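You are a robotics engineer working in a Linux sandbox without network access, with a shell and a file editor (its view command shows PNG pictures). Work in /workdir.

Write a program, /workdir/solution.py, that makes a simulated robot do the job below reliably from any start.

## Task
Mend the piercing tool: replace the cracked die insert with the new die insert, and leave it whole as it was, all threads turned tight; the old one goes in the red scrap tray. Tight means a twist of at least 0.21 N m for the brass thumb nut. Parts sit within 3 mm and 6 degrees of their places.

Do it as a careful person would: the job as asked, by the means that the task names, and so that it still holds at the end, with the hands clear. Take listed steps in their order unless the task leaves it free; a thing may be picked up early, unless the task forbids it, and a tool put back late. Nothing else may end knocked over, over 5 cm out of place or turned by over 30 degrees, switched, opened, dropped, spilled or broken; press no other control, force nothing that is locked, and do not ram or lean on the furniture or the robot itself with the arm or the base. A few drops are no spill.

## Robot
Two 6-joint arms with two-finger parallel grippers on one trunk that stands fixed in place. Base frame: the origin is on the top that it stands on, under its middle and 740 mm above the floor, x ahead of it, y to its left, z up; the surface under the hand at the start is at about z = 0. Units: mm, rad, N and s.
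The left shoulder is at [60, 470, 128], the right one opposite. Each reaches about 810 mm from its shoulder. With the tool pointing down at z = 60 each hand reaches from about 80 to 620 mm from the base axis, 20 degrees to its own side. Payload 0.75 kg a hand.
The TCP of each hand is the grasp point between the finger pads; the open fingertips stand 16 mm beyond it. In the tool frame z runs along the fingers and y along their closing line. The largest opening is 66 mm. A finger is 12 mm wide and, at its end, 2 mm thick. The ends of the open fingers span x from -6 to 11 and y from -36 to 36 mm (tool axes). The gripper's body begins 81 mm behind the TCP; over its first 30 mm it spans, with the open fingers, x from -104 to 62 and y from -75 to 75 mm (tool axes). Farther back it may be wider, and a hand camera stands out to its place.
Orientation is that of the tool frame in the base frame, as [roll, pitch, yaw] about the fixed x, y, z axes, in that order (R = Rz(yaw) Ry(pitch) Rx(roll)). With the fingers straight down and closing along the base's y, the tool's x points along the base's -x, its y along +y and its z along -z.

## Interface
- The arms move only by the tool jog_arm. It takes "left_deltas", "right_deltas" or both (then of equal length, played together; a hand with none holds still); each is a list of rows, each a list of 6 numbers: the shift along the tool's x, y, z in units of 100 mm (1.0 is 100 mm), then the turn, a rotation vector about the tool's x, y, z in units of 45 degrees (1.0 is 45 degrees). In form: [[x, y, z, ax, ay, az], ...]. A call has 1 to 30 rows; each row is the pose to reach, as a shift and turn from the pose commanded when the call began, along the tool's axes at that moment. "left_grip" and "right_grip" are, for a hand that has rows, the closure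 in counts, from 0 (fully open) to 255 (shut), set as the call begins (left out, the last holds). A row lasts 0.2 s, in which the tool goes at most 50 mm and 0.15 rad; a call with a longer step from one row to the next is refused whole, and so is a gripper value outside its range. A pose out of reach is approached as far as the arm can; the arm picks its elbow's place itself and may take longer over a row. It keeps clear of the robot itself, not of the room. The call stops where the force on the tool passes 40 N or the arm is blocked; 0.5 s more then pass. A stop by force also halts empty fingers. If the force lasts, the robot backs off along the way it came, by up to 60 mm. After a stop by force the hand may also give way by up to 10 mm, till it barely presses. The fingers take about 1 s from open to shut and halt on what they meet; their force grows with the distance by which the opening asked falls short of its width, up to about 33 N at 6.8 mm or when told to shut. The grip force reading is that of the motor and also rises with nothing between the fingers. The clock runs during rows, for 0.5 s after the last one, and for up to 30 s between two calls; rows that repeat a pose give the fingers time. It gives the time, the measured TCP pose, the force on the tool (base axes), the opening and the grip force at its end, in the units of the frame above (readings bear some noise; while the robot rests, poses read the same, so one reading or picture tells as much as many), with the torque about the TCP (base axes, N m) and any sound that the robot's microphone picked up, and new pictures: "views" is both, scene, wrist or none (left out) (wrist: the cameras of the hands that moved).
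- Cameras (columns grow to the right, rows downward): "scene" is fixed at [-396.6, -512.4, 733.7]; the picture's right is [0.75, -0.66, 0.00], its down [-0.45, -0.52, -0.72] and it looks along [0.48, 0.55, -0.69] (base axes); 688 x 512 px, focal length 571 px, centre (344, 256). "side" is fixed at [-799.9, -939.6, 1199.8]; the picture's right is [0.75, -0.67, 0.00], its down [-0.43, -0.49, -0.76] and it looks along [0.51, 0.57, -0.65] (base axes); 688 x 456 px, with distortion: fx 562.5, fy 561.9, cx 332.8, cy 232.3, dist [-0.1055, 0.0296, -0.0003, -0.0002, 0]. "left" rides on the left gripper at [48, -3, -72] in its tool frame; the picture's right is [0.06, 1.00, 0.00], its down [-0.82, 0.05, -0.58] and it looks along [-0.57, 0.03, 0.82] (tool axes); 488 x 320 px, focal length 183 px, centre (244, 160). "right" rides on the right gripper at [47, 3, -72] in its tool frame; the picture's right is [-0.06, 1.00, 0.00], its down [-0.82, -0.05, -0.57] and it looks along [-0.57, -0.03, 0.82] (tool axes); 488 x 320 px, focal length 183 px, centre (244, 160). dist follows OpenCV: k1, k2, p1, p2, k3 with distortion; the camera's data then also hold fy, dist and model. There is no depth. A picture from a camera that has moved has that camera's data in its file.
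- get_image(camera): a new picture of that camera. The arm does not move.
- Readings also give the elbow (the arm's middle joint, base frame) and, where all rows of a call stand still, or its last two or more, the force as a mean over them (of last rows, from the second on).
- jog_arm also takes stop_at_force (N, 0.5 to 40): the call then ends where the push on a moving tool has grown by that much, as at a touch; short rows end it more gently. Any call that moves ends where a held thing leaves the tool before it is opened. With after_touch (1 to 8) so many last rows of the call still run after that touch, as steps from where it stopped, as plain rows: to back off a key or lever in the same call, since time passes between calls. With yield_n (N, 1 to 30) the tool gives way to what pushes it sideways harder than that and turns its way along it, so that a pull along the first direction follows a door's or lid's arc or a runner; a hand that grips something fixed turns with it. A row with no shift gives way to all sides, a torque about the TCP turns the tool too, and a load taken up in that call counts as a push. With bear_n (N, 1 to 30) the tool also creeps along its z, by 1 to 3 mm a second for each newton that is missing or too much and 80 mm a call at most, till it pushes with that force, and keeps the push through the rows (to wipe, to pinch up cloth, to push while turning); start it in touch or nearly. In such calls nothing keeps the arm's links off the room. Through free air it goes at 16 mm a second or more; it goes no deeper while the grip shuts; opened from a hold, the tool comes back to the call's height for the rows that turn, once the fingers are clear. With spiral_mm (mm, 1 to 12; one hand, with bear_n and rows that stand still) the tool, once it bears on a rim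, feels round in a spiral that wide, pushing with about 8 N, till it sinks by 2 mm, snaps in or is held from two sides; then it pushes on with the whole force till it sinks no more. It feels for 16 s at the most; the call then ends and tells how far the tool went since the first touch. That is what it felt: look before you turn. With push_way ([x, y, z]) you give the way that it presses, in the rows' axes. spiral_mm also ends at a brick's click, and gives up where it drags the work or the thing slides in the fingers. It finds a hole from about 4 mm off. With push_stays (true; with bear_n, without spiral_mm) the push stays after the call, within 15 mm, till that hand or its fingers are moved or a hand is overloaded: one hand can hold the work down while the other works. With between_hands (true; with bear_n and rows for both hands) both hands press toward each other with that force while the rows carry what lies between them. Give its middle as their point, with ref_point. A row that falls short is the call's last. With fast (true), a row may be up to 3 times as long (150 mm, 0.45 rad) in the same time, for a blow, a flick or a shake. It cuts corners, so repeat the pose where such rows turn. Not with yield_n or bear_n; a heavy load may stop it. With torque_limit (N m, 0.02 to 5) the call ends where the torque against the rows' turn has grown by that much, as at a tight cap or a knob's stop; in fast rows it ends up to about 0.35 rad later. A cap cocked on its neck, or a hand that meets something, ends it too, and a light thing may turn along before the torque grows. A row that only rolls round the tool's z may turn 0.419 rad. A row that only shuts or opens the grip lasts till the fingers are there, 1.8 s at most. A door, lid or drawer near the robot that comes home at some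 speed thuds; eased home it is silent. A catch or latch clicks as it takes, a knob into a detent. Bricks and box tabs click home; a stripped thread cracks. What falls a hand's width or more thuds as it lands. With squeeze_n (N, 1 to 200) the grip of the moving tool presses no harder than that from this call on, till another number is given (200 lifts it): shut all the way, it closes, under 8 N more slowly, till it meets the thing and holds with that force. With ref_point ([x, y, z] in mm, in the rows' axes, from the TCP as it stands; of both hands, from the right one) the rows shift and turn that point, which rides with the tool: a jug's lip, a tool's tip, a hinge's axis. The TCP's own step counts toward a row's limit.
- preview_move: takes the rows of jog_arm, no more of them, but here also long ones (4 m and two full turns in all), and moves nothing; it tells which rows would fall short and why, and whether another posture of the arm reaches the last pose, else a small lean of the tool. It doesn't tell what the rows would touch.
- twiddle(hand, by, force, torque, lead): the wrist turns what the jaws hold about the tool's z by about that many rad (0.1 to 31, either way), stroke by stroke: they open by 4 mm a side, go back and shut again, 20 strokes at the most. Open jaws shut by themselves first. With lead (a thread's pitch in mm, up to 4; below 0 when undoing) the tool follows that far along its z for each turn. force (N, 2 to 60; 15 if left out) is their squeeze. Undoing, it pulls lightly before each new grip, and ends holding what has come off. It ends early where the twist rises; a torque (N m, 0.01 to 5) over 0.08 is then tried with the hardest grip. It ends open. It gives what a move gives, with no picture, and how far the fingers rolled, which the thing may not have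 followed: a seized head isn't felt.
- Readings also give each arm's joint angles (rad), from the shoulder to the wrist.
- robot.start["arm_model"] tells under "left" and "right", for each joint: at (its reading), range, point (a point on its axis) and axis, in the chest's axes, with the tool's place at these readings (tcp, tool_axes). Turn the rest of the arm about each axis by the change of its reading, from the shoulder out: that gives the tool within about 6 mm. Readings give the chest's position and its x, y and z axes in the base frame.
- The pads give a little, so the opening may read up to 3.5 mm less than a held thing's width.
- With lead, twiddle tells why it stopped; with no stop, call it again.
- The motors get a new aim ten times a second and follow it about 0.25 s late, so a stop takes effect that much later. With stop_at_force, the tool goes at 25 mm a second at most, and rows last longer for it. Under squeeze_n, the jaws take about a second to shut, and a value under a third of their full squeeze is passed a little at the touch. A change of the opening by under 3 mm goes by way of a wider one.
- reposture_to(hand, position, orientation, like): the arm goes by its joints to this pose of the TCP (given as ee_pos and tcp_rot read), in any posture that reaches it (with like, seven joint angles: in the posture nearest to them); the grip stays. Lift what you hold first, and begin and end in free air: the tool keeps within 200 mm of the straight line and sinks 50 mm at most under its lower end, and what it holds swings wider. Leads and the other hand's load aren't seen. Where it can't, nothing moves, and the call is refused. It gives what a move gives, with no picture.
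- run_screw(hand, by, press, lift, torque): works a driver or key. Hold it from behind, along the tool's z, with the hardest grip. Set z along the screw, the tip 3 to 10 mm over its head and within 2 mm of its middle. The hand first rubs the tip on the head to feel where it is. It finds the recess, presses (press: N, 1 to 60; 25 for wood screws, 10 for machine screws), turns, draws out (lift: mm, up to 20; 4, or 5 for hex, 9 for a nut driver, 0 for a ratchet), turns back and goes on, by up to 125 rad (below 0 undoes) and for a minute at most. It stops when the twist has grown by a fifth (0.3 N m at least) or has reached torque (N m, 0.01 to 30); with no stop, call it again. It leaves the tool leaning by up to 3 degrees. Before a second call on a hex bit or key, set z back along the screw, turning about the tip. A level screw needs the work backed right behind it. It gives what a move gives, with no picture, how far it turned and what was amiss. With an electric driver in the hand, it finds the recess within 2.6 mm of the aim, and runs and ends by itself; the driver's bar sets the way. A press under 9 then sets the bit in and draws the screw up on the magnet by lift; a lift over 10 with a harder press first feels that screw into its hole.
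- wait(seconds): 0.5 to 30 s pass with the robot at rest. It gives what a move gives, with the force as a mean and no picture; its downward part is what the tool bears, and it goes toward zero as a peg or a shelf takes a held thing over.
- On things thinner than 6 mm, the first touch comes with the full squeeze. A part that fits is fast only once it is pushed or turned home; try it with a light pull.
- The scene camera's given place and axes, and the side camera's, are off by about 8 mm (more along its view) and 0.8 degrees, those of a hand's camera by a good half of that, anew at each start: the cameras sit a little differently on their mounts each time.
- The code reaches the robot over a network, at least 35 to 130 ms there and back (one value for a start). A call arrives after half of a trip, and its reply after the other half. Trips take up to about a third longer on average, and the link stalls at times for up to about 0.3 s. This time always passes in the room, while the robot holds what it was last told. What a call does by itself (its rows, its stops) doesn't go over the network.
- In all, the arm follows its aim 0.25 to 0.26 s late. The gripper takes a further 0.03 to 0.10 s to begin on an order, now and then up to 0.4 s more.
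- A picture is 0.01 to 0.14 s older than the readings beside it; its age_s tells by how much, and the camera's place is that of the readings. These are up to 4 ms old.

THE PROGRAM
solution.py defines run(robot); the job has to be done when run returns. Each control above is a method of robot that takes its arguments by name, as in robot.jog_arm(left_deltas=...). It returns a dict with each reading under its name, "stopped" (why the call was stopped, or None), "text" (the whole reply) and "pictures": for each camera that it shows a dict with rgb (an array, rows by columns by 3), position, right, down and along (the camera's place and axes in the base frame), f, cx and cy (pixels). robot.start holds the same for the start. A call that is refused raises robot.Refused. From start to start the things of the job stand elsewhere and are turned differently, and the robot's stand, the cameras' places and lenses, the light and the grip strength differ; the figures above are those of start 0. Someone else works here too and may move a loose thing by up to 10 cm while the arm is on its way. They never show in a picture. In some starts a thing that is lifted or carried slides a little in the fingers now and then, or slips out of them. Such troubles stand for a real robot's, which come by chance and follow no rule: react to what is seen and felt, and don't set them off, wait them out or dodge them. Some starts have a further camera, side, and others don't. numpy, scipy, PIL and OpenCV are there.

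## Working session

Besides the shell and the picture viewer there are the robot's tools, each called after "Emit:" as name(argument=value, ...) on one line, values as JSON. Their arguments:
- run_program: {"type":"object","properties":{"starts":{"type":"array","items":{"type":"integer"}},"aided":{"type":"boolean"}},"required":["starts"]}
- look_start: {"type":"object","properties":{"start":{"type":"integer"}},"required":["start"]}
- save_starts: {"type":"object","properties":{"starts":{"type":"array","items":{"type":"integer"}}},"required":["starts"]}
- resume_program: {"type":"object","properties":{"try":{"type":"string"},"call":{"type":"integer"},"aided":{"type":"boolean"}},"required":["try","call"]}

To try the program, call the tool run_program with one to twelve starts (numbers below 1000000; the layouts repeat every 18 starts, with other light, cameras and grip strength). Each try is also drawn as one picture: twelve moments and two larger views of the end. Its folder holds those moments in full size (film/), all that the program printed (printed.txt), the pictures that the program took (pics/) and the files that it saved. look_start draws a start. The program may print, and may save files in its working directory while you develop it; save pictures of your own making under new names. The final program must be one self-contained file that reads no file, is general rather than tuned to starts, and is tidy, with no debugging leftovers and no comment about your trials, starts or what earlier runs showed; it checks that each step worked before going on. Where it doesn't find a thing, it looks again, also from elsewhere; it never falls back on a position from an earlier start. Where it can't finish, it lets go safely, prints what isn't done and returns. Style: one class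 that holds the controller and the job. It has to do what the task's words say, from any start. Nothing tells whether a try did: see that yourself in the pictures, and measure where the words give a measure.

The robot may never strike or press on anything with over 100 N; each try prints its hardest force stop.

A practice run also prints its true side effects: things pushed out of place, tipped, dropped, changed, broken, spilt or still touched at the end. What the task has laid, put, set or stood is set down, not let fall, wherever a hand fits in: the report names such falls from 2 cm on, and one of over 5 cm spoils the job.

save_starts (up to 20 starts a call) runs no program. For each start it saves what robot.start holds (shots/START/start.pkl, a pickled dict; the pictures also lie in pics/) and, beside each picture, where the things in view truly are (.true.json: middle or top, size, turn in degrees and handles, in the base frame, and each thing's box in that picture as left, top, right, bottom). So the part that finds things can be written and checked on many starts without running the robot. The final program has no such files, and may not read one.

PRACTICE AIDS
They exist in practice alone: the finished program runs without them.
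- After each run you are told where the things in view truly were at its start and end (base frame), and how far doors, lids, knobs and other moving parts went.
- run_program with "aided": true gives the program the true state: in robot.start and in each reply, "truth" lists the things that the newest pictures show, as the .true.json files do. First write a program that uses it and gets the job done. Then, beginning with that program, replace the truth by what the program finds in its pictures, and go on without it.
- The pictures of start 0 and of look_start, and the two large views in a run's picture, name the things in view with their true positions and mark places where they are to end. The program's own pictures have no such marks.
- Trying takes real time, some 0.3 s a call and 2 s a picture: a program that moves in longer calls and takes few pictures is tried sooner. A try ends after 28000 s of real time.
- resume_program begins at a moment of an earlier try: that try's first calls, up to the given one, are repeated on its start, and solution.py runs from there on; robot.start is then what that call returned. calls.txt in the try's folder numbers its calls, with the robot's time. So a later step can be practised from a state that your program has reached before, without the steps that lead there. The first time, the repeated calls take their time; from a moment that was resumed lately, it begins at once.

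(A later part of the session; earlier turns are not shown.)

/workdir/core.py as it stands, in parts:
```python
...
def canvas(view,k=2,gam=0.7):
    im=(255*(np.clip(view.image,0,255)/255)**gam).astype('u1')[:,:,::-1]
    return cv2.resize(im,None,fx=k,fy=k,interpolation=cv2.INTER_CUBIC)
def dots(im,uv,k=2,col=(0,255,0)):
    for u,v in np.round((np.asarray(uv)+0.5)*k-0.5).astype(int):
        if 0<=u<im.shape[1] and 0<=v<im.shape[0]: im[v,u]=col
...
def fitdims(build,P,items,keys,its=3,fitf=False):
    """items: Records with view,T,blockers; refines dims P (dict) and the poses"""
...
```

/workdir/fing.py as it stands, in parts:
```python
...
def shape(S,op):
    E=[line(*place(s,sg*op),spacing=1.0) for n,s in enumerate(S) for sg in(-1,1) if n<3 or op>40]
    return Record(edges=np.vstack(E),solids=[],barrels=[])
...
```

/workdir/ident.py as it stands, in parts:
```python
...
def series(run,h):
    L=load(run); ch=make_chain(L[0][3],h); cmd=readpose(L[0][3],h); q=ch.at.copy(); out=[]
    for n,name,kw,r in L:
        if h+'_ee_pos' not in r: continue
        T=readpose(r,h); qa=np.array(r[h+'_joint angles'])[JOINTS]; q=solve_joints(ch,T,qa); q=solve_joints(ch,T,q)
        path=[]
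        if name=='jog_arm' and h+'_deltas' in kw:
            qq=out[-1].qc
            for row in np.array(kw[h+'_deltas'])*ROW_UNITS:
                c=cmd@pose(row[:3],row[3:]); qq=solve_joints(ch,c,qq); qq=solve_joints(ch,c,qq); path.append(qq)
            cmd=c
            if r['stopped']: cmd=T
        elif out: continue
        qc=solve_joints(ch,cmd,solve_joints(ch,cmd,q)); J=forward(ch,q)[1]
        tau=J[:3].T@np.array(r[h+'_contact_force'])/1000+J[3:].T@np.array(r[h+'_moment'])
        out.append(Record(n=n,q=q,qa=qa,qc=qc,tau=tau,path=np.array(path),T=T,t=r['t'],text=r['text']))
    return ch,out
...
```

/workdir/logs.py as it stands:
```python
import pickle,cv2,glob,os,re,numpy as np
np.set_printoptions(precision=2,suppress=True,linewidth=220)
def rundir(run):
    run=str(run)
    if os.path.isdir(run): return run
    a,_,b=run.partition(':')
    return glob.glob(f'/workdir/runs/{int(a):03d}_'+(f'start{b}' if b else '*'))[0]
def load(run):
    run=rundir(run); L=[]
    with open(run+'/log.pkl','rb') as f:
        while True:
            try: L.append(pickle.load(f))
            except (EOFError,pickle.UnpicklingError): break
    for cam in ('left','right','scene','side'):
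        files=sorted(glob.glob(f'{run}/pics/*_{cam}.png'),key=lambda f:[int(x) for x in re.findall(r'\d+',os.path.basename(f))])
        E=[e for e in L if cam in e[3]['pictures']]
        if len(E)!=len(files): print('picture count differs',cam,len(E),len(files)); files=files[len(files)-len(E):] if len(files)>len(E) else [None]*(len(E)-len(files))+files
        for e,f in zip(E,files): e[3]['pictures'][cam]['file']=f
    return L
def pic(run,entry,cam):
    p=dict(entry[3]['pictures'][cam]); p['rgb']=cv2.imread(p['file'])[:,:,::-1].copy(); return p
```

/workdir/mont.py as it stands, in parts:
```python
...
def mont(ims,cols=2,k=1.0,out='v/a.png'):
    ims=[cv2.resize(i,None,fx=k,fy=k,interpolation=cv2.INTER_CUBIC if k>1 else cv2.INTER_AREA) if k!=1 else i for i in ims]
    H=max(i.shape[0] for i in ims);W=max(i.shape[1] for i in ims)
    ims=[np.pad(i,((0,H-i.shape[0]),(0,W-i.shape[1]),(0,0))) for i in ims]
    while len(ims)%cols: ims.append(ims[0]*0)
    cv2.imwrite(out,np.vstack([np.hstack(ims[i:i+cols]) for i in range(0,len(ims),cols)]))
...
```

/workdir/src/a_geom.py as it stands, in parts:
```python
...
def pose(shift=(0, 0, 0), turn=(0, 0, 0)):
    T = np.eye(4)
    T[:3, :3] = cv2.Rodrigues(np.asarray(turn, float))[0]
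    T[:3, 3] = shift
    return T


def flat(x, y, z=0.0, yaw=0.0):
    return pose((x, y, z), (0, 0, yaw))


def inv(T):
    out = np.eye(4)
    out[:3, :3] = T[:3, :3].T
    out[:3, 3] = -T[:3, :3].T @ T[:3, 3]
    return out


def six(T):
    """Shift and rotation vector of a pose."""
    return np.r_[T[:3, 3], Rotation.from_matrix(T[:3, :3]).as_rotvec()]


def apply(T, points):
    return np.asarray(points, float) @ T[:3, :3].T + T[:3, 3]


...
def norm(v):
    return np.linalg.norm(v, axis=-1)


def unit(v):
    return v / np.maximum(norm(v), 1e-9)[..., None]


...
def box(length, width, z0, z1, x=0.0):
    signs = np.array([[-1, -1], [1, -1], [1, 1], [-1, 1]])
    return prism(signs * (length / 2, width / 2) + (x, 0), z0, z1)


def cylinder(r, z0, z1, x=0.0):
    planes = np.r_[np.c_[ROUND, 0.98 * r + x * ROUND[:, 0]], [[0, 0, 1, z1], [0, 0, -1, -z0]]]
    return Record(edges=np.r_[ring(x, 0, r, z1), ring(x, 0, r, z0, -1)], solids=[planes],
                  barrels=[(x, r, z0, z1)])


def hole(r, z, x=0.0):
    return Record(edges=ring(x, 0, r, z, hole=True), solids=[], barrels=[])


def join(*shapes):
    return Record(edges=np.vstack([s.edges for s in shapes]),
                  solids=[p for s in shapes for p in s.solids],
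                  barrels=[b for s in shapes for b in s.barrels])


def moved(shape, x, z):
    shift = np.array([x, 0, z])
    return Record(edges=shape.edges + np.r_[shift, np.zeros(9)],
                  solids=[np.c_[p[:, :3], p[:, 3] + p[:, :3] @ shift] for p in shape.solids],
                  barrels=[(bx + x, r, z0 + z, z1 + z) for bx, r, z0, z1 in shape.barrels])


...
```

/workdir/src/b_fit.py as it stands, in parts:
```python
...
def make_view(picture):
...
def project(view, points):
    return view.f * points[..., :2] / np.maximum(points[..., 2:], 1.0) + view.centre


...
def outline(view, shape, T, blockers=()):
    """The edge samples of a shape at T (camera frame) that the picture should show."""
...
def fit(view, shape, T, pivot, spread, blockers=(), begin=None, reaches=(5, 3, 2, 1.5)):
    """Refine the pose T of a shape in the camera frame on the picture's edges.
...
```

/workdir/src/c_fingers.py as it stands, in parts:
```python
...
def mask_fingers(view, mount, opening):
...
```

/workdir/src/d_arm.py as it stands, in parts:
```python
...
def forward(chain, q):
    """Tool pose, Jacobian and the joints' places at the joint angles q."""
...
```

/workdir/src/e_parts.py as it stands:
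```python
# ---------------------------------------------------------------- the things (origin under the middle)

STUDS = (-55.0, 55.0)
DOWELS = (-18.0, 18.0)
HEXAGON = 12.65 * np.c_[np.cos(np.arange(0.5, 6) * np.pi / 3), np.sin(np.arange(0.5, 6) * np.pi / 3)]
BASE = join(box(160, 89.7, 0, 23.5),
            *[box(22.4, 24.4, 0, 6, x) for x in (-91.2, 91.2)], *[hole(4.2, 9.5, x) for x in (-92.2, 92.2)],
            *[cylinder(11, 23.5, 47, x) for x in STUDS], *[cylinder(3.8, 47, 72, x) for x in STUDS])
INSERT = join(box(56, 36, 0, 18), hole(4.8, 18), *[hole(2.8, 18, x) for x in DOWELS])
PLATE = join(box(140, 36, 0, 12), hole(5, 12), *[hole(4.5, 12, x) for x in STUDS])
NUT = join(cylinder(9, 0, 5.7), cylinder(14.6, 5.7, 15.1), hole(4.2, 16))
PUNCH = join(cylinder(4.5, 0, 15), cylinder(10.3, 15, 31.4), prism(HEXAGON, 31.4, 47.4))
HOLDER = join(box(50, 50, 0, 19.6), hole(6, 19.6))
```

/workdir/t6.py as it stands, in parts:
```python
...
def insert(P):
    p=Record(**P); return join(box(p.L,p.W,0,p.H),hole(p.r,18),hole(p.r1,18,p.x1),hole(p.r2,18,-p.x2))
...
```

```bash
cd /workdir && cat > t8.py <<'E'
from ident import *
import ident
np.set_printoptions(precision=1,linewidth=200)
L0=load('6:17')[0][3]; mc=make_chain; ident.make_chain=lambda s,h:mc(L0,h)
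ch,S=series('11','right')
for a,s in list(zip(S,S[1:]))[52:]:
    o=[]
    for j in (1,2,4):
        p=(s.path[:,j]-s.q[j])*1000
        o.append('dq%7.1f  c0-q0%6.1f cpre-q%6.1f c-q%6.1f'%((s.q-a.q)[j]*1000,(a.qc-a.q)[j]*1000,p[-2],p[-1]))
    print(s.n,'z%4.0f'%s.T[2,3],' | '.join(o))
E
python3 t8.py
```

```text
65 z  84 dq    4.3  c0-q0  -5.9 cpre-q  26.6 c-q  12.0 | dq   -0.4  c0-q0   1.3 cpre-q   2.8 c-q   9.8 | dq    1.1  c0-q0   1.3 cpre-q  -3.8 c-q  -6.8
66 z  84 dq   -0.8  c0-q0  12.0 cpre-q  12.9 c-q  12.8 | dq    1.5  c0-q0   9.8 cpre-q   8.1 c-q   8.3 | dq   -4.2  c0-q0  -6.8 cpre-q  -1.9 c-q  -2.3
67 z  85 dq   -1.2  c0-q0  12.8 cpre-q  13.6 c-q  13.4 | dq   -0.9  c0-q0   8.3 cpre-q   7.7 c-q   7.7 | dq   -3.0  c0-q0  -2.3 cpre-q   2.6 c-q   2.5
68 z  85 dq    1.0  c0-q0  13.4 cpre-q  -7.5 c-q  -7.5 | dq   -3.5  c0-q0   7.7 cpre-q  -1.4 c-q  -1.4 | dq    2.4  c0-q0   2.5 cpre-q   6.1 c-q   6.1
70 z  85 dq    3.6  c0-q0  -7.5 cpre-q  25.4 c-q  10.9 | dq   -3.5  c0-q0  -1.4 cpre-q   5.3 c-q  12.3 | dq    3.8  c0-q0   6.1 cpre-q  -3.8 c-q  -6.8
71 z  85 dq   -1.7  c0-q0  10.9 cpre-q  12.7 c-q  12.6 | dq    1.9  c0-q0  12.3 cpre-q  10.3 c-q  10.5 | dq   -1.8  c0-q0  -6.8 cpre-q  -4.3 c-q  -4.7
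72 z 104 dq   -4.6  c0-q0  12.6 cpre-q -17.9 c-q -10.6 | dq  -54.5  c0-q0  10.5 cpre-q   4.7 c-q   8.1 | dq   68.8  c0-q0  -4.7 cpre-q   0.8 c-q  -0.7
74 z  37 dq -320.6  c0-q0 -10.6 cpre-q  36.4 c-q  36.4 | dq  754.6  c0-q0   8.1 cpre-q  10.0 c-q  10.0 | dq -543.3  c0-q0  -0.7 cpre-q -11.1 c-q -11.1
76 z  16 dq   41.2  c0-q0  36.4 cpre-q  47.4 c-q  47.4 | dq   23.9  c0-q0  10.0 cpre-q  11.1 c-q  11.1 | dq  -69.6  c0-q0 -11.1 cpre-q -16.4 c-q -16.4
77 z  16 dq   -0.3  c0-q0  47.4 cpre-q  47.7 c-q  47.7 | dq   -0.7  c0-q0  11.1 cpre-q  11.9 c-q  11.9 | dq    1.3  c0-q0 -16.4 cpre-q -17.6 c-q -17.6
78 z  56 dq  -71.9  c0-q0  47.7 cpre-q  -2.1 c-q   5.3 | dq  -55.9  c0-q0  11.9 cpre-q  -3.8 c-q  -0.4 | dq  139.8  c0-q0 -17.6 cpre-q   0.5 c-q  -1.0
80 z 108 dq  -76.1  c0-q0   5.3 cpre-q  -4.1 c-q   3.2 | dq  -86.6  c0-q0  -0.4 cpre-q  -5.4 c-q  -1.9 | dq  163.0  c0-q0  -1.0 cpre-q   3.8 c-q   2.3
81 z 110 dq  111.8  c0-q0   3.2 cpre-q  32.9 c-q  32.9 | dq -166.6  c0-q0  -1.9 cpre-q  -6.1 c-q  -6.1 | dq  129.5  c0-q0   2.3 cpre-q  -5.9 c-q  -5.9
82 z 109 dq   31.9  c0-q0  32.9 cpre-q  30.2 c-q  22.9 | dq  -40.8  c0-q0  -6.1 cpre-q   0.6 c-q   4.1 | dq  -15.2  c0-q0  -5.9 cpre-q  -4.8 c-q  -3.3
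84 z  98 dq  167.7  c0-q0  22.9 cpre-q  28.0 c-q  20.7 | dq -220.6  c0-q0   4.1 cpre-q   4.8 c-q   8.2 | dq   67.1  c0-q0  -3.3 cpre-q  -4.9 c-q  -6.3
86 z  92 dq  -25.5  c0-q0  20.7 cpre-q  -9.5 c-q  -2.2 | dq   61.2  c0-q0   8.2 cpre-q  11.3 c-q   7.7 | dq  -28.6  c0-q0  -6.3 cpre-q  -1.8 c-q  -1.8
88 z 100 dq -182.7  c0-q0  -2.2 cpre-q  -8.9 c-q  -1.7 | dq  251.2  c0-q0   7.7 cpre-q  14.8 c-q  11.3 | dq  -72.3  c0-q0  -1.8 cpre-q  -6.1 c-q  -4.6
90 z 103 dq   58.1  c0-q0  -1.7 cpre-q  29.6 c-q  29.6 | dq  -95.5  c0-q0  11.3 cpre-q   0.9 c-q   0.9 | dq   17.4  c0-q0  -4.6 cpre-q  -2.6 c-q  -2.6
91 z  98 dq   25.7  c0-q0  29.6 cpre-q  33.1 c-q  25.9 | dq  -22.5  c0-q0   0.9 cpre-q  -4.8 c-q  -1.3 | dq   13.7  c0-q0  -2.6 cpre-q   0.7 c-q  -0.8
93 z 104 dq   18.3  c0-q0  25.9 cpre-q  30.1 c-q  22.8 | dq  -50.0  c0-q0  -1.3 cpre-q  -3.5 c-q   0.0 | dq   22.5  c0-q0  -0.8 cpre-q  -1.3 c-q  -2.8
95 z  70 dq   39.8  c0-q0  22.8 cpre-q  34.3 c-q  34.3 | dq   61.5  c0-q0   0.0 cpre-q   9.3 c-q   9.3 | dq -102.5  c0-q0  -2.8 cpre-q  -6.9 c-q  -6.9
97 z  63 dq   14.3  c0-q0  34.3 cpre-q  32.0 c-q  24.7 | dq    3.1  c0-q0   9.3 cpre-q  10.8 c-q   7.3 | dq  -10.7  c0-q0  -6.9 cpre-q  -7.6 c-q  -6.1
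98 z  63 dq   -0.7  c0-q0  24.7 cpre-q  25.4 c-q  25.4 | dq    1.1  c0-q0   7.3 cpre-q   6.2 c-q   6.2 | dq   -2.9  c0-q0  -6.1 cpre-q  -3.2 c-q  -3.2
100 z  70 dq   -0.9  c0-q0  25.4 cpre-q -16.7 c-q  -9.4 | dq  -25.9  c0-q0   6.2 cpre-q  -1.4 c-q   2.1 | dq   44.7  c0-q0  -3.2 cpre-q  -2.0 c-q  -3.5
102 z  97 dq  -26.4  c0-q0  -9.4 cpre-q -26.7 c-q -19.4 | dq  -55.1  c0-q0   2.1 cpre-q  -3.7 c-q  -0.3 | dq   92.3  c0-q0  -3.5 cpre-q   1.7 c-q   0.2
104 z  37 dq  212.4  c0-q0 -19.4 cpre-q  18.6 c-q  18.6 | dq -135.9  c0-q0  -0.3 cpre-q   7.1 c-q   7.1 | dq -121.1  c0-q0   0.2 cpre-q  -1.6 c-q  -1.6
106 z  16 dq   32.4  c0-q0  18.6 cpre-q  26.8 c-q  26.8 | dq   18.8  c0-q0   7.1 cpre-q   6.5 c-q   6.5 | dq  -38.3  c0-q0  -1.6 cpre-q  -8.1 c-q  -8.1
107 z  16 dq    0.6  c0-q0  26.8 cpre-q  26.2 c-q  26.2 | dq   -1.1  c0-q0   6.5 cpre-q   7.6 c-q   7.6 | dq    1.5  c0-q0  -8.1 cpre-q  -9.6 c-q  -9.6
108 z  61 dq  -53.3  c0-q0  26.2 cpre-q -13.9 c-q  -6.7 | dq  -67.2  c0-q0   7.6 cpre-q   0.5 c-q   4.0 | dq  121.9  c0-q0  -9.6 cpre-q  -1.2 c-q  -2.7
110 z 110 dq  -48.7  c0-q0  -6.7 cpre-q  -9.7 c-q  -2.5 | dq  -87.2  c0-q0   4.0 cpre-q  -0.2 c-q   3.3 | dq  131.8  c0-q0  -2.7 cpre-q  -0.6 c-q  -2.1
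111 z 108 dq -234.2  c0-q0  -2.5 cpre-q  -8.5 c-q  -1.2 | dq  371.4  c0-q0   3.3 cpre-q  12.0 c-q   8.5 | dq -136.6  c0-q0  -2.1 cpre-q  -3.6 c-q  -2.1
113 z 102 dq  163.4  c0-q0  -1.2 cpre-q  26.0 c-q  18.8 | dq -231.0  c0-q0   8.5 cpre-q   4.1 c-q   7.6 | dq   66.6  c0-q0  -2.1 cpre-q  -2.2 c-q  -3.6
115 z  93 dq  -19.4  c0-q0  18.8 cpre-q  -9.9 c-q  -2.7 | dq   63.1  c0-q0   7.6 cpre-q  11.3 c-q   7.8 | dq  -27.3  c0-q0  -3.6 cpre-q  -2.6 c-q  -1.1
117 z 100 dq -185.0  c0-q0  -2.7 cpre-q  -5.8 c-q   1.5 | dq  255.7  c0-q0   7.8 cpre-q  10.8 c-q   7.3 | dq  -74.8  c0-q0  -1.1 cpre-q  -2.0 c-q  -0.5
119 z 101 dq   64.4  c0-q0   1.5 cpre-q  27.9 c-q  27.9 | dq  -99.0  c0-q0   7.3 cpre-q   0.8 c-q   0.8 | dq   13.5  c0-q0  -0.5 cpre-q   2.8 c-q   2.8
120 z  98 dq   26.2  c0-q0  27.9 cpre-q  27.7 c-q  20.5 | dq  -27.6  c0-q0   0.8 cpre-q   1.0 c-q   4.4 | dq   24.9  c0-q0   2.8 cpre-q  -0.4 c-q  -1.8
122 z  99 dq   17.9  c0-q0  20.5 cpre-q  30.0 c-q  22.7 | dq  -29.7  c0-q0   4.4 cpre-q  -0.9 c-q   2.6 | dq   -5.1  c0-q0  -1.8 cpre-q  -2.1 c-q  -2.0
124 z  84 dq   20.6  c0-q0  22.7 cpre-q  28.9 c-q  21.6 | dq   20.3  c0-q0   2.6 cpre-q  10.9 c-q   7.5 | dq  -32.7  c0-q0  -2.0 cpre-q  -5.4 c-q  -3.9
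126 z  50 dq   47.3  c0-q0  21.6 cpre-q  30.9 c-q  30.9 | dq   48.4  c0-q0   7.5 cpre-q  15.2 c-q  15.2 | dq  -98.7  c0-q0  -3.9 cpre-q -10.2 c-q -10.2
128 z  44 dq    9.1  c0-q0  30.9 cpre-q  30.9 c-q  23.6 | dq    9.5  c0-q0  15.2 cpre-q  16.5 c-q  13.1 | dq  -18.8  c0-q0 -10.2 cpre-q  -9.4 c-q  -7.9
129 z  44 dq    0.5  c0-q0  23.6 cpre-q  23.0 c-q  23.0 | dq   -0.5  c0-q0  13.1 cpre-q  13.6 c-q  13.6 | dq   -0.7  c0-q0  -7.9 cpre-q  -7.2 c-q  -7.2
131 z  47 dq   -1.0  c0-q0  23.0 cpre-q -12.3 c-q  -5.0 | dq  -10.4  c0-q0  13.6 cpre-q   0.2 c-q   3.6 | dq   19.1  c0-q0  -7.2 cpre-q   5.4 c-q   3.9
133 z  66 dq  -24.3  c0-q0  -5.0 cpre-q -18.7 c-q -11.5 | dq  -33.4  c0-q0   3.6 cpre-q  -1.1 c-q   2.5 | dq   71.1  c0-q0   3.9 cpre-q   1.9 c-q   0.3
135 z  42 dq  -49.1  c0-q0 -11.5 cpre-q  29.0 c-q  29.0 | dq  169.5  c0-q0   2.5 cpre-q  14.8 c-q  14.8 | dq -154.6  c0-q0   0.3 cpre-q -10.8 c-q -10.8
137 z  18 dq   42.1  c0-q0  29.0 cpre-q  38.0 c-q  38.0 | dq   26.5  c0-q0  14.8 cpre-q  15.2 c-q  15.2 | dq  -70.4  c0-q0 -10.8 cpre-q -10.7 c-q -10.7
138 z  18 dq    0.0  c0-q0  38.0 cpre-q  38.0 c-q  38.0 | dq   -0.9  c0-q0  15.2 cpre-q  16.1 c-q  16.1 | dq    2.9  c0-q0 -10.7 cpre-q -13.6 c-q -13.6
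139 z  59 dq  -66.3  c0-q0  38.0 cpre-q  -6.7 c-q   0.7 | dq  -52.8  c0-q0  16.1 cpre-q  -2.9 c-q   0.5 | dq  133.2  c0-q0 -13.6 cpre-q  -0.1 c-q  -1.6
141 z 106 dq  -64.7  c0-q0   0.7 cpre-q  -5.5 c-q   1.8 | dq  -75.6  c0-q0   0.5 cpre-q  -9.0 c-q  -5.5 | dq  136.5  c0-q0  -1.6 cpre-q   8.6 c-q   7.1
142 z 111 dq   15.2  c0-q0   1.8 cpre-q  28.6 c-q  21.3 | dq  -37.7  c0-q0  -5.5 cpre-q  -2.6 c-q   0.9 | dq   18.5  c0-q0   7.1 cpre-q   4.6 c-q   3.2
144 z  99 dq  170.3  c0-q0  21.3 cpre-q  28.9 c-q  21.7 | dq -218.7  c0-q0   0.9 cpre-q  -0.1 c-q   3.3 | dq   60.0  c0-q0   3.2 cpre-q   0.1 c-q  -1.3
146 z  93 dq  -19.2  c0-q0  21.7 cpre-q -11.1 c-q  -3.8 | dq   50.8  c0-q0   3.3 cpre-q  13.1 c-q   9.6 | dq  -19.7  c0-q0  -1.3 cpre-q  -5.0 c-q  -3.5
148 z 100 dq -189.9  c0-q0  -3.8 cpre-q  -6.4 c-q   0.8 | dq  261.6  c0-q0   9.6 cpre-q  12.9 c-q   9.4 | dq  -77.7  c0-q0  -3.5 cpre-q  -6.5 c-q  -5.1
150 z 102 dq   60.3  c0-q0   0.8 cpre-q  32.1 c-q  32.1 | dq  -93.2  c0-q0   9.4 cpre-q  -3.8 c-q  -3.8 | dq    9.0  c0-q0  -5.1 cpre-q   2.7 c-q   2.7
151 z  99 dq   32.8  c0-q0  32.1 cpre-q  30.1 c-q  22.9 | dq  -37.8  c0-q0  -3.8 cpre-q   0.7 c-q   4.2 | dq   28.9  c0-q0   2.7 cpre-q  -1.4 c-q  -2.9
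153 z  98 dq   20.6  c0-q0  22.9 cpre-q  27.4 c-q  20.1 | dq  -29.1  c0-q0   4.2 cpre-q   2.8 c-q   6.3 | dq   -5.2  c0-q0  -2.9 cpre-q  -3.7 c-q  -3.9
155 z  64 dq   10.0  c0-q0  20.1 cpre-q  32.5 c-q  25.2 | dq  104.6  c0-q0   6.3 cpre-q  13.3 c-q   9.8 | dq -110.3  c0-q0  -3.9 cpre-q  -9.1 c-q  -7.6
157 z  62 dq   37.1  c0-q0  25.2 cpre-q  31.7 c-q  24.4 | dq  -50.1  c0-q0   9.8 cpre-q  -3.8 c-q  -0.3 | dq   17.1  c0-q0  -7.6 cpre-q   1.4 c-q  -0.1
159 z  64 dq    0.6  c0-q0  24.4 cpre-q  28.3 c-q  21.3 | dq   -6.2  c0-q0  -0.3 cpre-q   1.8 c-q   5.3 | dq    6.2  c0-q0  -0.1 cpre-q  -2.5 c-q  -4.0
161 z  94 dq  -37.3  c0-q0  21.3 cpre-q  -9.9 c-q  -2.6 | dq  -50.9  c0-q0   5.3 cpre-q   0.9 c-q   4.4 | dq   94.5  c0-q0  -4.0 cpre-q  -1.4 c-q  -2.9
```

```bash
cd /workdir && cat > t9.py <<'E'
from ident import *
import ident,sys
np.set_printoptions(precision=1,linewidth=200)
mc=make_chain; L0=load('6:17')[0][3]
ident.make_chain=lambda s,h:mc(s if 'arm_model' in s else L0,h)
B=np.array([3,19,8,5,5,5])/1000
def data(run,h):
    ch,S=series(run,h); D=[[] for j in range(6)]
    for a,s in zip(S,S[1:]):
        if 'out of reach' in s.text or 'stopped' in s.text: break
        if s.T[2,3]<55: continue
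        P=forward(ch,s.q)[2]; r=norm(s.T[:2,3]-P[1,:2]); e=(P[2,:2]-P[1,:2])@unit(s.T[:2,3]-P[1,:2])
        for j in range(6):
            p=np.r_[a.qc[j],s.path[:,j]]
            if len(p)>4 and abs(p[-2]-p[-3])<1e-5: p=p[:-1]
            d=np.diff(p); d=d[abs(d)>2e-4]
            if not len(d): continue
            sg=np.sign(d[-1]); run_=0
            for x in d[::-1]:
                if np.sign(x)!=sg: break
                run_+=abs(x)
            if run_>2*B[j]+0.012: D[j].append((sg,r,e,(p[-1]-s.q[j])*1000,s.n))
    return [np.array(d) for d in D]
if __name__=='__main__':
  for run,h in [(r,h) for r in ('5:4','5:10','5:17') for h in('left','right')]+[('6:17','right'),('7:2','right'),('8:2','right'),('8:17','right'),('11','right')]:
    D=data(run,h); o=''
    for j in (0,1,2,4):
        d=D[j]
        if len(d)<4: continue
        sg,r,e,y,n=d.T; x=(r-400)/100; A=np.c_[np.ones(len(d)),x,sg,sg*x]
        w=np.ones(len(d))
        for it in range(5):
            k=np.linalg.solve(A.T@(w[:,None]*A)+np.diag([0,.1,0,.1])+1e-6*np.eye(4),A.T@(w*y)); res=y-A@k; w=1/(1+(res/2.5)**2)
        o+=f' |j{j+1} n{len(d)} sag{k[1]:5.1f} band{k[2]:5.1f}{k[3]:+5.1f} r{1.48*np.median(abs(res)):.1f}'
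    print(run,h[0],o)
E
python3 t9.py
```

```text
Traceback (most recent call last):
  File "/workdir/t9.py", line 26, in <module>
    D=data(run,h); o=''
  File "/workdir/t9.py", line 8, in data
    ch,S=series(run,h); D=[[] for j in range(6)]
         ~~~~~~^^^^^^^
  File "/workdir/ident.py", line 12, in series
    c=cmd@pose(row[:3],row[3:]); qq=solve_joints(ch,c,qq); qq=solve_joints(ch,c,qq); path.append(qq)
                                                              ~~~~~~~~~~~~^^^^^^^^^
  File "/workdir/src/d_arm.py", line 43, in solve_joints
    T, J, _ = forward(chain, q)
              ~~~~~~~^^^^^^^^^^
  File "/workdir/src/d_arm.py", line 19, in forward
    for j, (point, axis, angle) in enumerate(zip(chain.points, chain.axes, q - chain.at)):
                                                                           ~~^~~~~~~~~~
TypeError: unsupported operand type(s) for -: 'NoneType' and 'float'
```

```bash
cd /workdir && python3 - <<'E'
s=open('ident.py').read()
s=s.replace("""        if name=='jog_arm' and h+'_deltas' in kw:
""","""        if 'out of reach' in r['text'] or name in('twiddle','reposture_to'): cmd=T
        elif name=='jog_arm' and h+'_deltas' in kw:
""")
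open('ident.py','w').write(s)
s=open('t9.py').read()
s=s.replace("if 'out of reach' in s.text or 'stopped' in s.text: break","if 'out of reach' in s.text or 'stopped' in s.text or not len(s.path): seg+=1; continue").replace("D=[[] for j in range(6)]","D=[[] for j in range(6)]; seg=0").replace("1000,s.n))","1000,seg))")
s=s.replace("A=np.c_[np.ones(len(d)),x,sg,sg*x]","A=np.c_[np.ones(len(d)),x,sg,sg*x,n[:,None]==np.unique(n)]").replace("np.diag([0,.1,0,.1])+1e-6*np.eye(4)","np.diag([1e-6,.1,0,.1]+[1e-6]*(A.shape[1]-4))")
open('t9.py','w').write(s)
E
python3 t9.py
```

```text
5:4 l  |j1 n17 sag -4.1 band  2.7 -3.3 r2.3 |j2 n16 sag -5.8 band 15.4 +1.5 r1.0 |j3 n13 sag  8.4 band  9.7-10.9 r1.8 |j5 n12 sag  1.8 band -2.2 -6.9 r1.5
5:4 r  |j1 n17 sag -2.8 band  2.5 -0.6 r1.8 |j2 n17 sag -3.3 band 15.0 -1.2 r1.2 |j3 n16 sag  4.9 band  7.9 -4.1 r2.7 |j5 n21 sag -0.6 band  3.2 -0.5 r2.3
5:10 l  |j1 n19 sag -0.8 band  3.0 -1.1 r0.8 |j2 n18 sag -3.7 band 15.8 +0.2 r3.0 |j3 n15 sag  9.3 band  5.3 +2.4 r2.1 |j5 n18 sag -9.6 band  3.2 +0.5 r2.1
5:10 r  |j1 n18 sag -1.5 band  2.4 -2.2 r2.0 |j2 n16 sag -8.6 band 18.3 +0.8 r2.2 |j3 n18 sag  1.5 band  5.4 -3.9 r3.9 |j5 n21 sag -0.6 band  3.1 +0.0 r1.7
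5:17 l  |j1 n18 sag  0.2 band  4.9 -1.8 r1.0 |j2 n20 sag -4.5 band 17.8 +1.3 r2.3 |j3 n17 sag  5.4 band  8.5 -2.7 r2.9 |j5 n20 sag -3.7 band  4.5 +0.1 r3.1
5:17 r  |j1 n19 sag  0.7 band  2.0 -1.9 r1.1 |j2 n16 sag -9.4 band 18.8 -1.0 r1.8 |j3 n18 sag  4.9 band  6.6 -3.7 r2.9 |j5 n18 sag -2.2 band  2.5 -2.0 r2.0
6:17 r  |j2 n6 sag  0.6 band 15.9 +0.6 r1.9 |j3 n10 sag -0.3 band  7.5 +0.3 r4.9 |j5 n10 sag -1.6 band  2.7 -2.6 r2.5
7:2 r  |j1 n14 sag  0.8 band  2.5 -0.2 r2.5 |j2 n15 sag -1.9 band 14.6 +0.2 r2.1 |j3 n44 sag  1.4 band  6.3 -1.9 r2.5 |j5 n49 sag  0.7 band  3.6 +0.2 r2.3
8:2 r  |j2 n11 sag -1.2 band 13.5 -1.1 r1.4 |j3 n45 sag  1.4 band  9.4 +0.9 r2.7 |j5 n49 sag  1.2 band  3.1 +0.3 r2.7
8:17 r  |j1 n4 sag  0.0 band  1.1 -0.1 r1.1 |j2 n9 sag -0.5 band 16.9 +0.1 r3.7 |j3 n48 sag  3.4 band  8.7 +1.9 r2.3 |j5 n49 sag -2.7 band  4.1 +0.3 r2.8
11 r  |j1 n11 sag  2.7 band  2.6 -2.2 r1.4 |j2 n24 sag -6.7 band 18.7 +2.2 r1.7 |j3 n40 sag  2.4 band  7.8 -3.0 r3.1 |j5 n36 sag -2.0 band  3.4 -0.4 r2.6
```

```bash
cd /workdir
cat >> core.py <<'E'
def views(run):
    """hand views of a run made with devx: list of (view, call number, truth)"""
    L={e[0]:e for e in load(run)}; out=[]
    with open(rundir(run)+'/views.pkl','rb') as f:
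        while True:
            try: n,h,T,loc,mount,op,tool,tcp=pickle.load(f)
            except EOFError: break
            v=make_view(pic(run,L[n],h)); mask_fingers(v,mount,op); v.T=T; v.located=loc; v.n=n; v.tool=tool; v.tcp=tcp; v.mount=mount; v.opening=op; v.truth=L[n][3].get('truth'); v.hand=h; out.append(v)
    return out
E
python3 - <<'E'
from core import *
V=views('11'); print([v.n for v in V]); D={v.n:v for v in V}
mont([canvas(D[n],2)[40:440,200:780] for n in (83,99,103,118,130,134,149,156,158)],3,0.8)
E
```

```text
[2, 6, 9, 11, 29, 34, 39, 44, 49, 54, 59, 64, 69, 73, 75, 79, 83, 85, 87, 89, 92, 94, 96, 99, 101, 103, 105, 109, 112, 114, 116, 118, 121, 123, 125, 127, 130, 132, 134, 136, 140, 143, 145, 147, 149, 152, 154, 156, 158, 160, 162]
```

View /workdir/v/a.png

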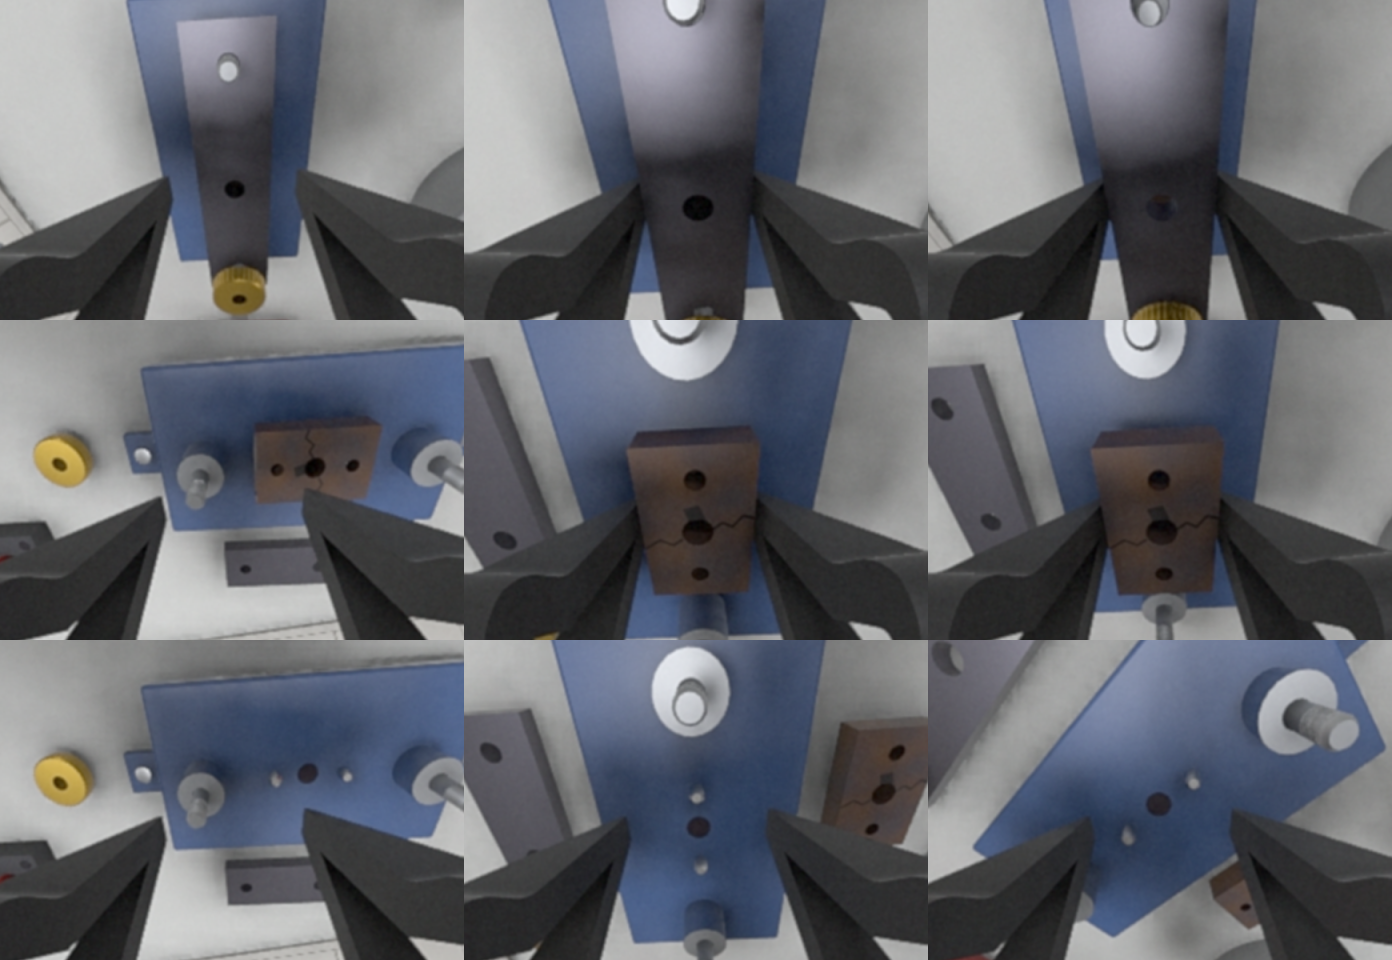

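```bash
cd /workdir && cat > t10.py <<'E'
from core import *
V=views('11'); D={v.n:v for v in V}
def base(P): return join(box(160,P['w'],0,P['h']),*[box(22.4,24.4,0,6,x) for x in(-91.2,91.2)],*[hole(P['sr'],P['sz'],x*P['sx']) for x in(-1,1)],
  *[cylinder(P['br'],P['b0'],P['bz'],x) for x in STUDS],*[cylinder(P['tr'],P['bz'],P['t1'],x) for x in STUDS],*[cylinder(P['tip'],P['t1'],P['tz'],x) for x in STUDS],hole(P['hr'],P['hz']))
P=dict(w=89.7,h=23.5,sr=4.2,sz=9.5,sx=92.2,br=11,b0=25,bz=47,tr=3.9,t1=70,tip=3,tz=73,hr=5,hz=25.1)
it=[Record(view=v,T=inv(v.T)@v.tool,blockers=[]) for v in V if v.n>=143]
P=fitdims(base,P,it,list(P),its=6)
ims=[]
for o in it[5:8]:
    im=canvas(o.view,3); dots(im,outline(o.view,base(P),o.T).uv,3); ims.append(im[60:600,400:1100])
def ins(Q): return join(base(P),box(Q['l'],Q['w'],25,Q['z']),hole(Q['r0'],Q['zh']),*[hole(Q['r1'],Q['zh'],x*Q['x']) for x in(-1,1)])
it=[Record(view=v,T=inv(v.T)@v.tool,blockers=[]) for v in V if 112<=v.n<=127]
Q=fitdims(ins,dict(l=56,w=36,z=43,zh=43.2,r0=4.8,r1=2.8,x=18),it,['l','w','z','r0','r1','x'],its=5)
def pl(Q): return join(base(P),box(Q['l'],Q['w'],47,Q['z']),hole(Q['r0'],59.2),moved(NUT,-55,66))
it=[Record(view=v,T=inv(v.T)@v.tool,blockers=[]) for v in V if 83<=v.n<=96]
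Q=fitdims(pl,dict(l=140,w=36,z=59,r0=4.8),it,['l','w','z','r0'],its=5)
def pl2(Q): return join(box(140,Q['w'],0,Q['z']),hole(Q['r0'],12.2),*[hole(Q['r1'],12.2,x*Q['x']) for x in(-1,1)])
it=[Record(view=v,T=inv(v.T)@v.tool@flat(-20,89),blockers=[]) for v in V if v.n in(109,121,152,114,116,145,147,158,160)]
Q=fitdims(pl2,dict(w=36,z=12,r0=4.8,r1=4.8,x=55),it,['w','z','r0','r1','x'],its=5)
L=load('6:17'); E=[e for e in L if e[1]=='get_image']
ims.append(canvas(make_view(pic('6:17',E[6],'right')),3)[60:600,400:1100])
mont(ims,2,0.9)
E
python3 t10.py
```

```text
w=89.37(0.03) h=22.99(0.07) sr=4.46(0.04) sz=8.87(0.18) sx=92.75(0.09) br=11.07(0.01) b0=24.86(0.11) bz=46.51(0.08) tr=4.08(0.02) t1=70.15(0.11) tip=2.98(0.02) tz=72.69(0.09) hr=5.38(0.02) hz=24.35(0.11) f 182.9 res 0.11 scores [0.88 0.88 0.92 0.96]
l=56.08(0.03) w=36.06(0.03) z=42.54(0.05) r0=4.90(0.03) r1=3.02(0.02) x=17.94(0.03) f 182.9 res 0.124 scores [0.87 0.88 0.94 0.98]
l=140.02(0.08) w=36.04(0.03) z=58.47(0.05) r0=5.08(0.03) f 182.9 res 0.123 scores [0.85 0.86 0.93 0.98]
w=35.92(0.09) z=11.82(0.07) r0=5.15(0.03) r1=4.29(0.04) x=54.89(0.11) f 182.9 res 0.074 scores [0.62 0.66 0.78 0.86]
```

View /workdir/v/a.png

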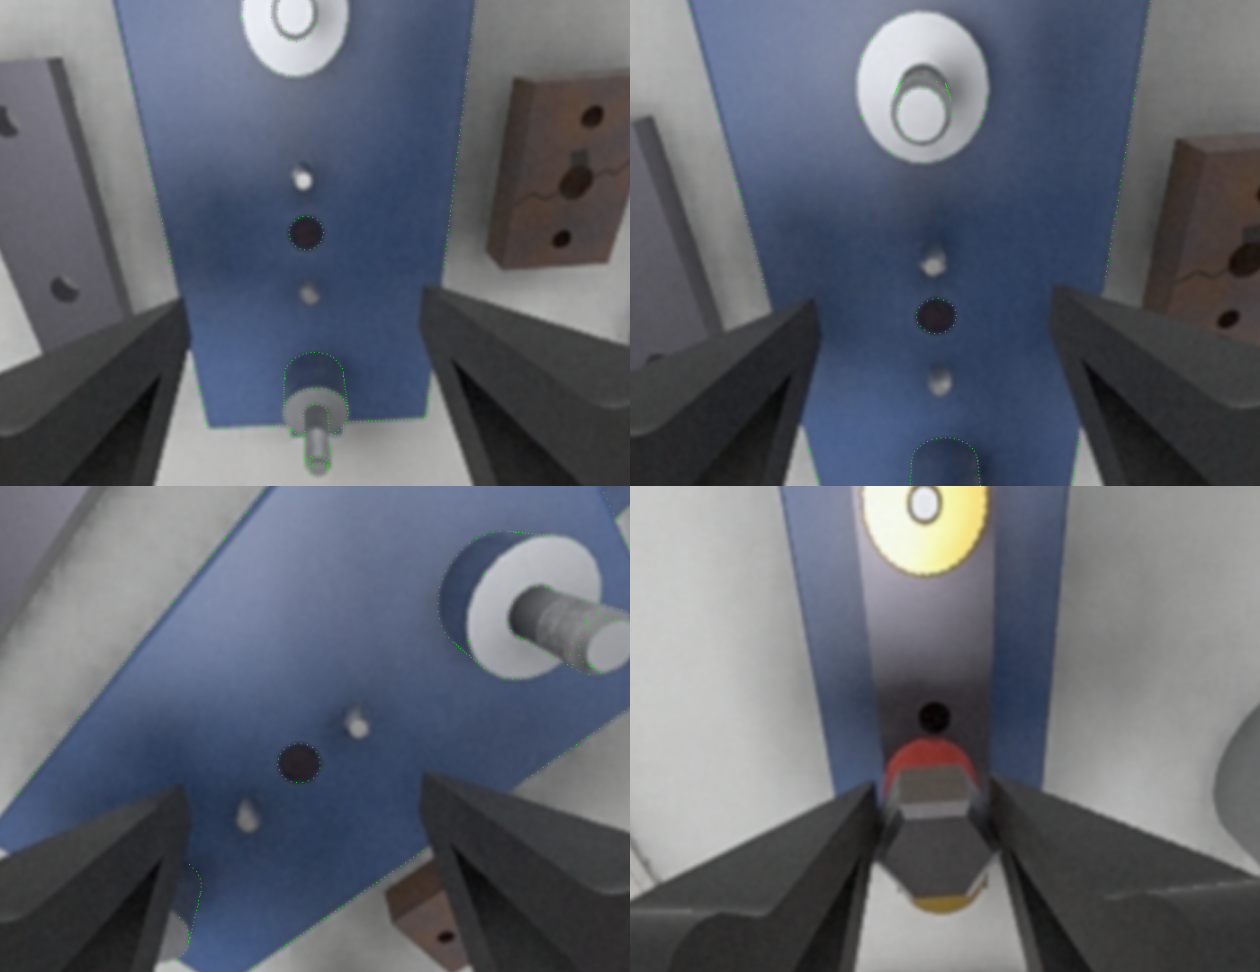

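```bash
cd /workdir
python3 - <<'E'
s=open('src/e_parts.py').read()
a=s.index("BASE = "); b=s.index("NUT = ")
s=s[:a]+'''STUD = join(cylinder(11.05, 25, 47), cylinder(4.05, 47, 70.6), cylinder(3, 70.6, 73.2))
BASE = join(box(160, 89.5, 0, 23.5), hole(5.4, 25), *[moved(STUD, x, 0) for x in STUDS],
            *[box(22.4, 24.4, 0, 6, x) for x in (-91.2, 91.2)], *[hole(4.35, 9.4, x) for x in (-92.5, 92.5)])
INSERT = join(box(56, 36, 0, 18), hole(4.9, 18), *[hole(3, 18, x) for x in DOWELS])
PLATE = join(box(140, 36, 0, 12), hole(5.1, 12), *[hole(4.35, 12, x) for x in STUDS])
'''+s[b:]
open('src/e_parts.py','w').write(s)
E
cat > t11.py <<'E'
from core import *
def inhand(v,shape,G):
    pv=inv(v.mount)@pose((0,0,10)); f=fit(v,shape,inv(v.mount)@G,pv,[3,1,3,.015,.08,.015],reaches=(8,5,3,2,1.5)); return f
K=np.array([1,1,1,57.3,57.3,57.3])
ims=[]
for run,ns,shape,seat in (('11',(99,101,103,105),PLATE,flat(0,0,47)),('11',(130,132,134,136),INSERT,flat(0,0,25)),('9',(37,39,41,43,45,47),NUT,flat(55,0,70)),('6:17',None,PUNCH,flat(0,0,44))):
    if ns is None: continue
    D={v.n:v for v in views(run)}; v=D[ns[0]]; G=inv(v.tcp)@v.tool@seat
    for n in ns:
        v=D[n]; f=inhand(v,shape,G); print(run,n,'%.2f %d'%(f.score,f.support),six(inv(G)@v.mount@f.T)*K,np.sqrt(np.diag(np.linalg.inv(f.info+1e-3*np.eye(6))))*K)
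        if n==ns[-1]:
            im=canvas(v,3); dots(im,outline(v,shape,f.T).uv,3); ims.append(im[0:800,520:950])
mont(ims,3,0.9)
E
python3 t11.py
```

```text
11 99 0.81 164 [ 0.37 -0.15  0.3  -0.03 -0.34 -0.03] [0.07 0.04 0.11 0.85 0.15 0.05]
11 101 0.81 162 [ 0.49 -0.15  0.31 -0.05 -0.48 -0.06] [0.06 0.04 0.11 0.75 0.15 0.05]
11 103 0.83 166 [ 0.47 -0.13  0.11  0.05 -0.68 -0.08] [0.07 0.03 0.12 0.86 0.15 0.05]
11 105 0.78 158 [ 0.76 -0.07 -0.54  0.49 -1.34 -0.05] [0.06 0.04 0.11 1.02 0.14 0.06]
11 130 0.98 171 [ 0.08 -0.45  0.25 -0.16 -0.    0.06] [0.07 0.06 0.14 0.49 0.18 0.13]
11 132 0.96 168 [ 0.13 -0.45  0.28 -0.2  -0.08 -0.01] [0.07 0.07 0.14 0.5  0.19 0.13]
11 134 0.88 154 [ 0.11 -0.42  0.19 -0.11 -0.08  0.06] [0.09 0.06 0.15 0.48 0.21 0.13]
11 136 0.97 168 [ 0.08 -0.4   0.07  0.05 -0.19  0.02] [0.07 0.05 0.12 0.44 0.19 0.12]
9 37 0.95 70 [ 0.51  0.06  0.41  0.39 -0.52 -0.01] [ 0.55  0.87  0.46  1.09  0.65 64.01]
9 39 0.76 57 [0.12 1.65 0.79 8.1  1.16 0.08] [  3.95   5.16   0.44  50.2    3.81 401.49]
9 41 0.73 53 [0.2  2.02 2.2  7.35 1.14 0.09] [  4.55   5.93   0.45  52.28   5.65 460.28]
9 43 0.88 61 [0.2  1.61 1.62 6.56 0.57 0.04] [  1.38   1.97   0.53  14.06   1.03 155.36]
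9 45 0.86 63 [0.18 1.5  0.56 7.88 1.18 0.09] [  5.22   6.92   0.4   65.17   5.59 538.04]
9 47 0.67 51 [0.27 0.96 0.1  7.01 1.06 0.08] [  5.11   6.38   0.64  53.46   5.16 493.51]
```

View /workdir/v/a.png

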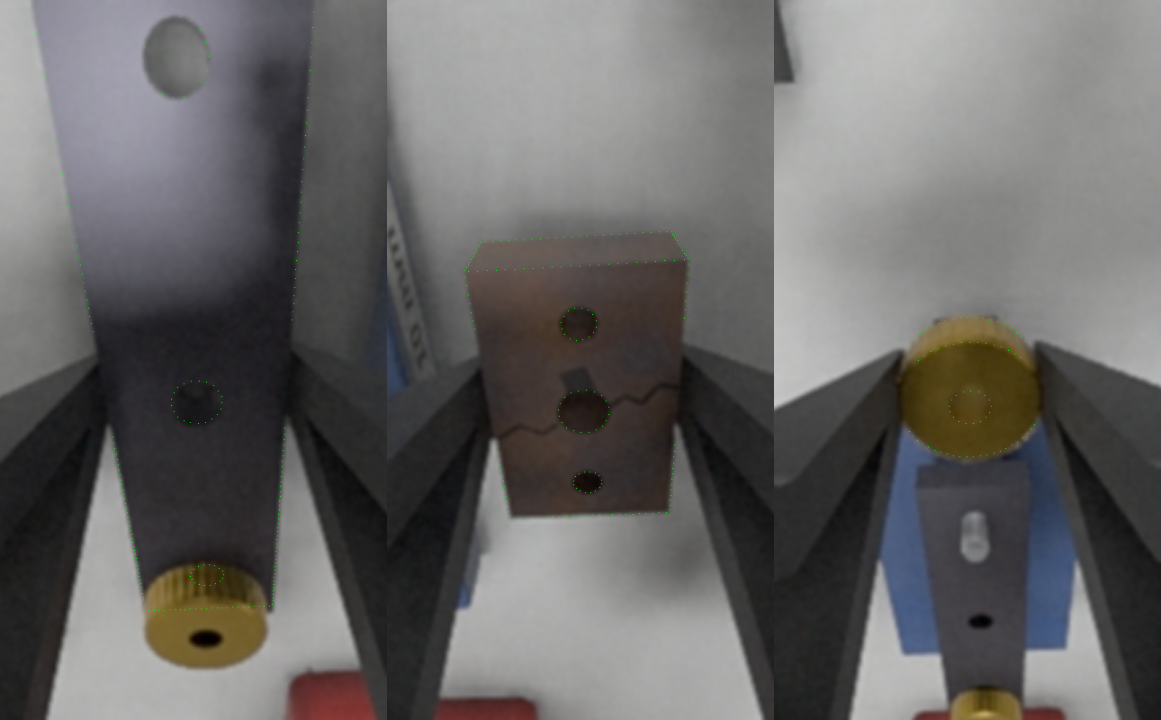

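```bash
cd /workdir && cat >> core.py <<'E'
def crop(v,P,half,k=6,shape=None,T=None):
    u=project(v,np.asarray(P,float)); im=canvas(v,k)
    if shape is not None: dots(im,outline(v,shape,T).uv,k); dots(im,outline(v,shape,T).uv+1/k,k)
    im=np.pad(im,((half*k,)*2,(half*k,)*2,(0,0))); x,y=np.clip(np.round(u),0,v.size-1).astype(int)*k
    return im[y:y+2*half*k,x:x+2*half*k]
E
python3 - <<'E'
from core import *
D={v.n:v for v in views('11')}; ims=[]
for n,p in ((2,(140,0,30)),(6,(139,0,10)),(9,(-55,0,68)),(11,(-55,0,68)),(29,(-55,0,74)),(109,(-75,90,20)),(160,(-75,90,20)),(96,(-55,0,74))):
    v=D[n]; ims.append(crop(v,apply(inv(v.T)@v.tool,p),34,4))
D={v.n:v for v in views('6:17')}; print(list(D))
for n,p in ((list(D)[1],(0,0,80)),(list(D)[3],(0,0,80)),(23,(200,70,60)),(28,(200,70,40))):
    v=D[n]; ims.append(crop(v,apply(inv(v.T)@v.tool,p),34,4))
mont(ims,4)
E
```

```text
[3, 5, 7, 12, 14, 16, 18, 23, 25, 28, 30, 35, 40, 42, 44]
```

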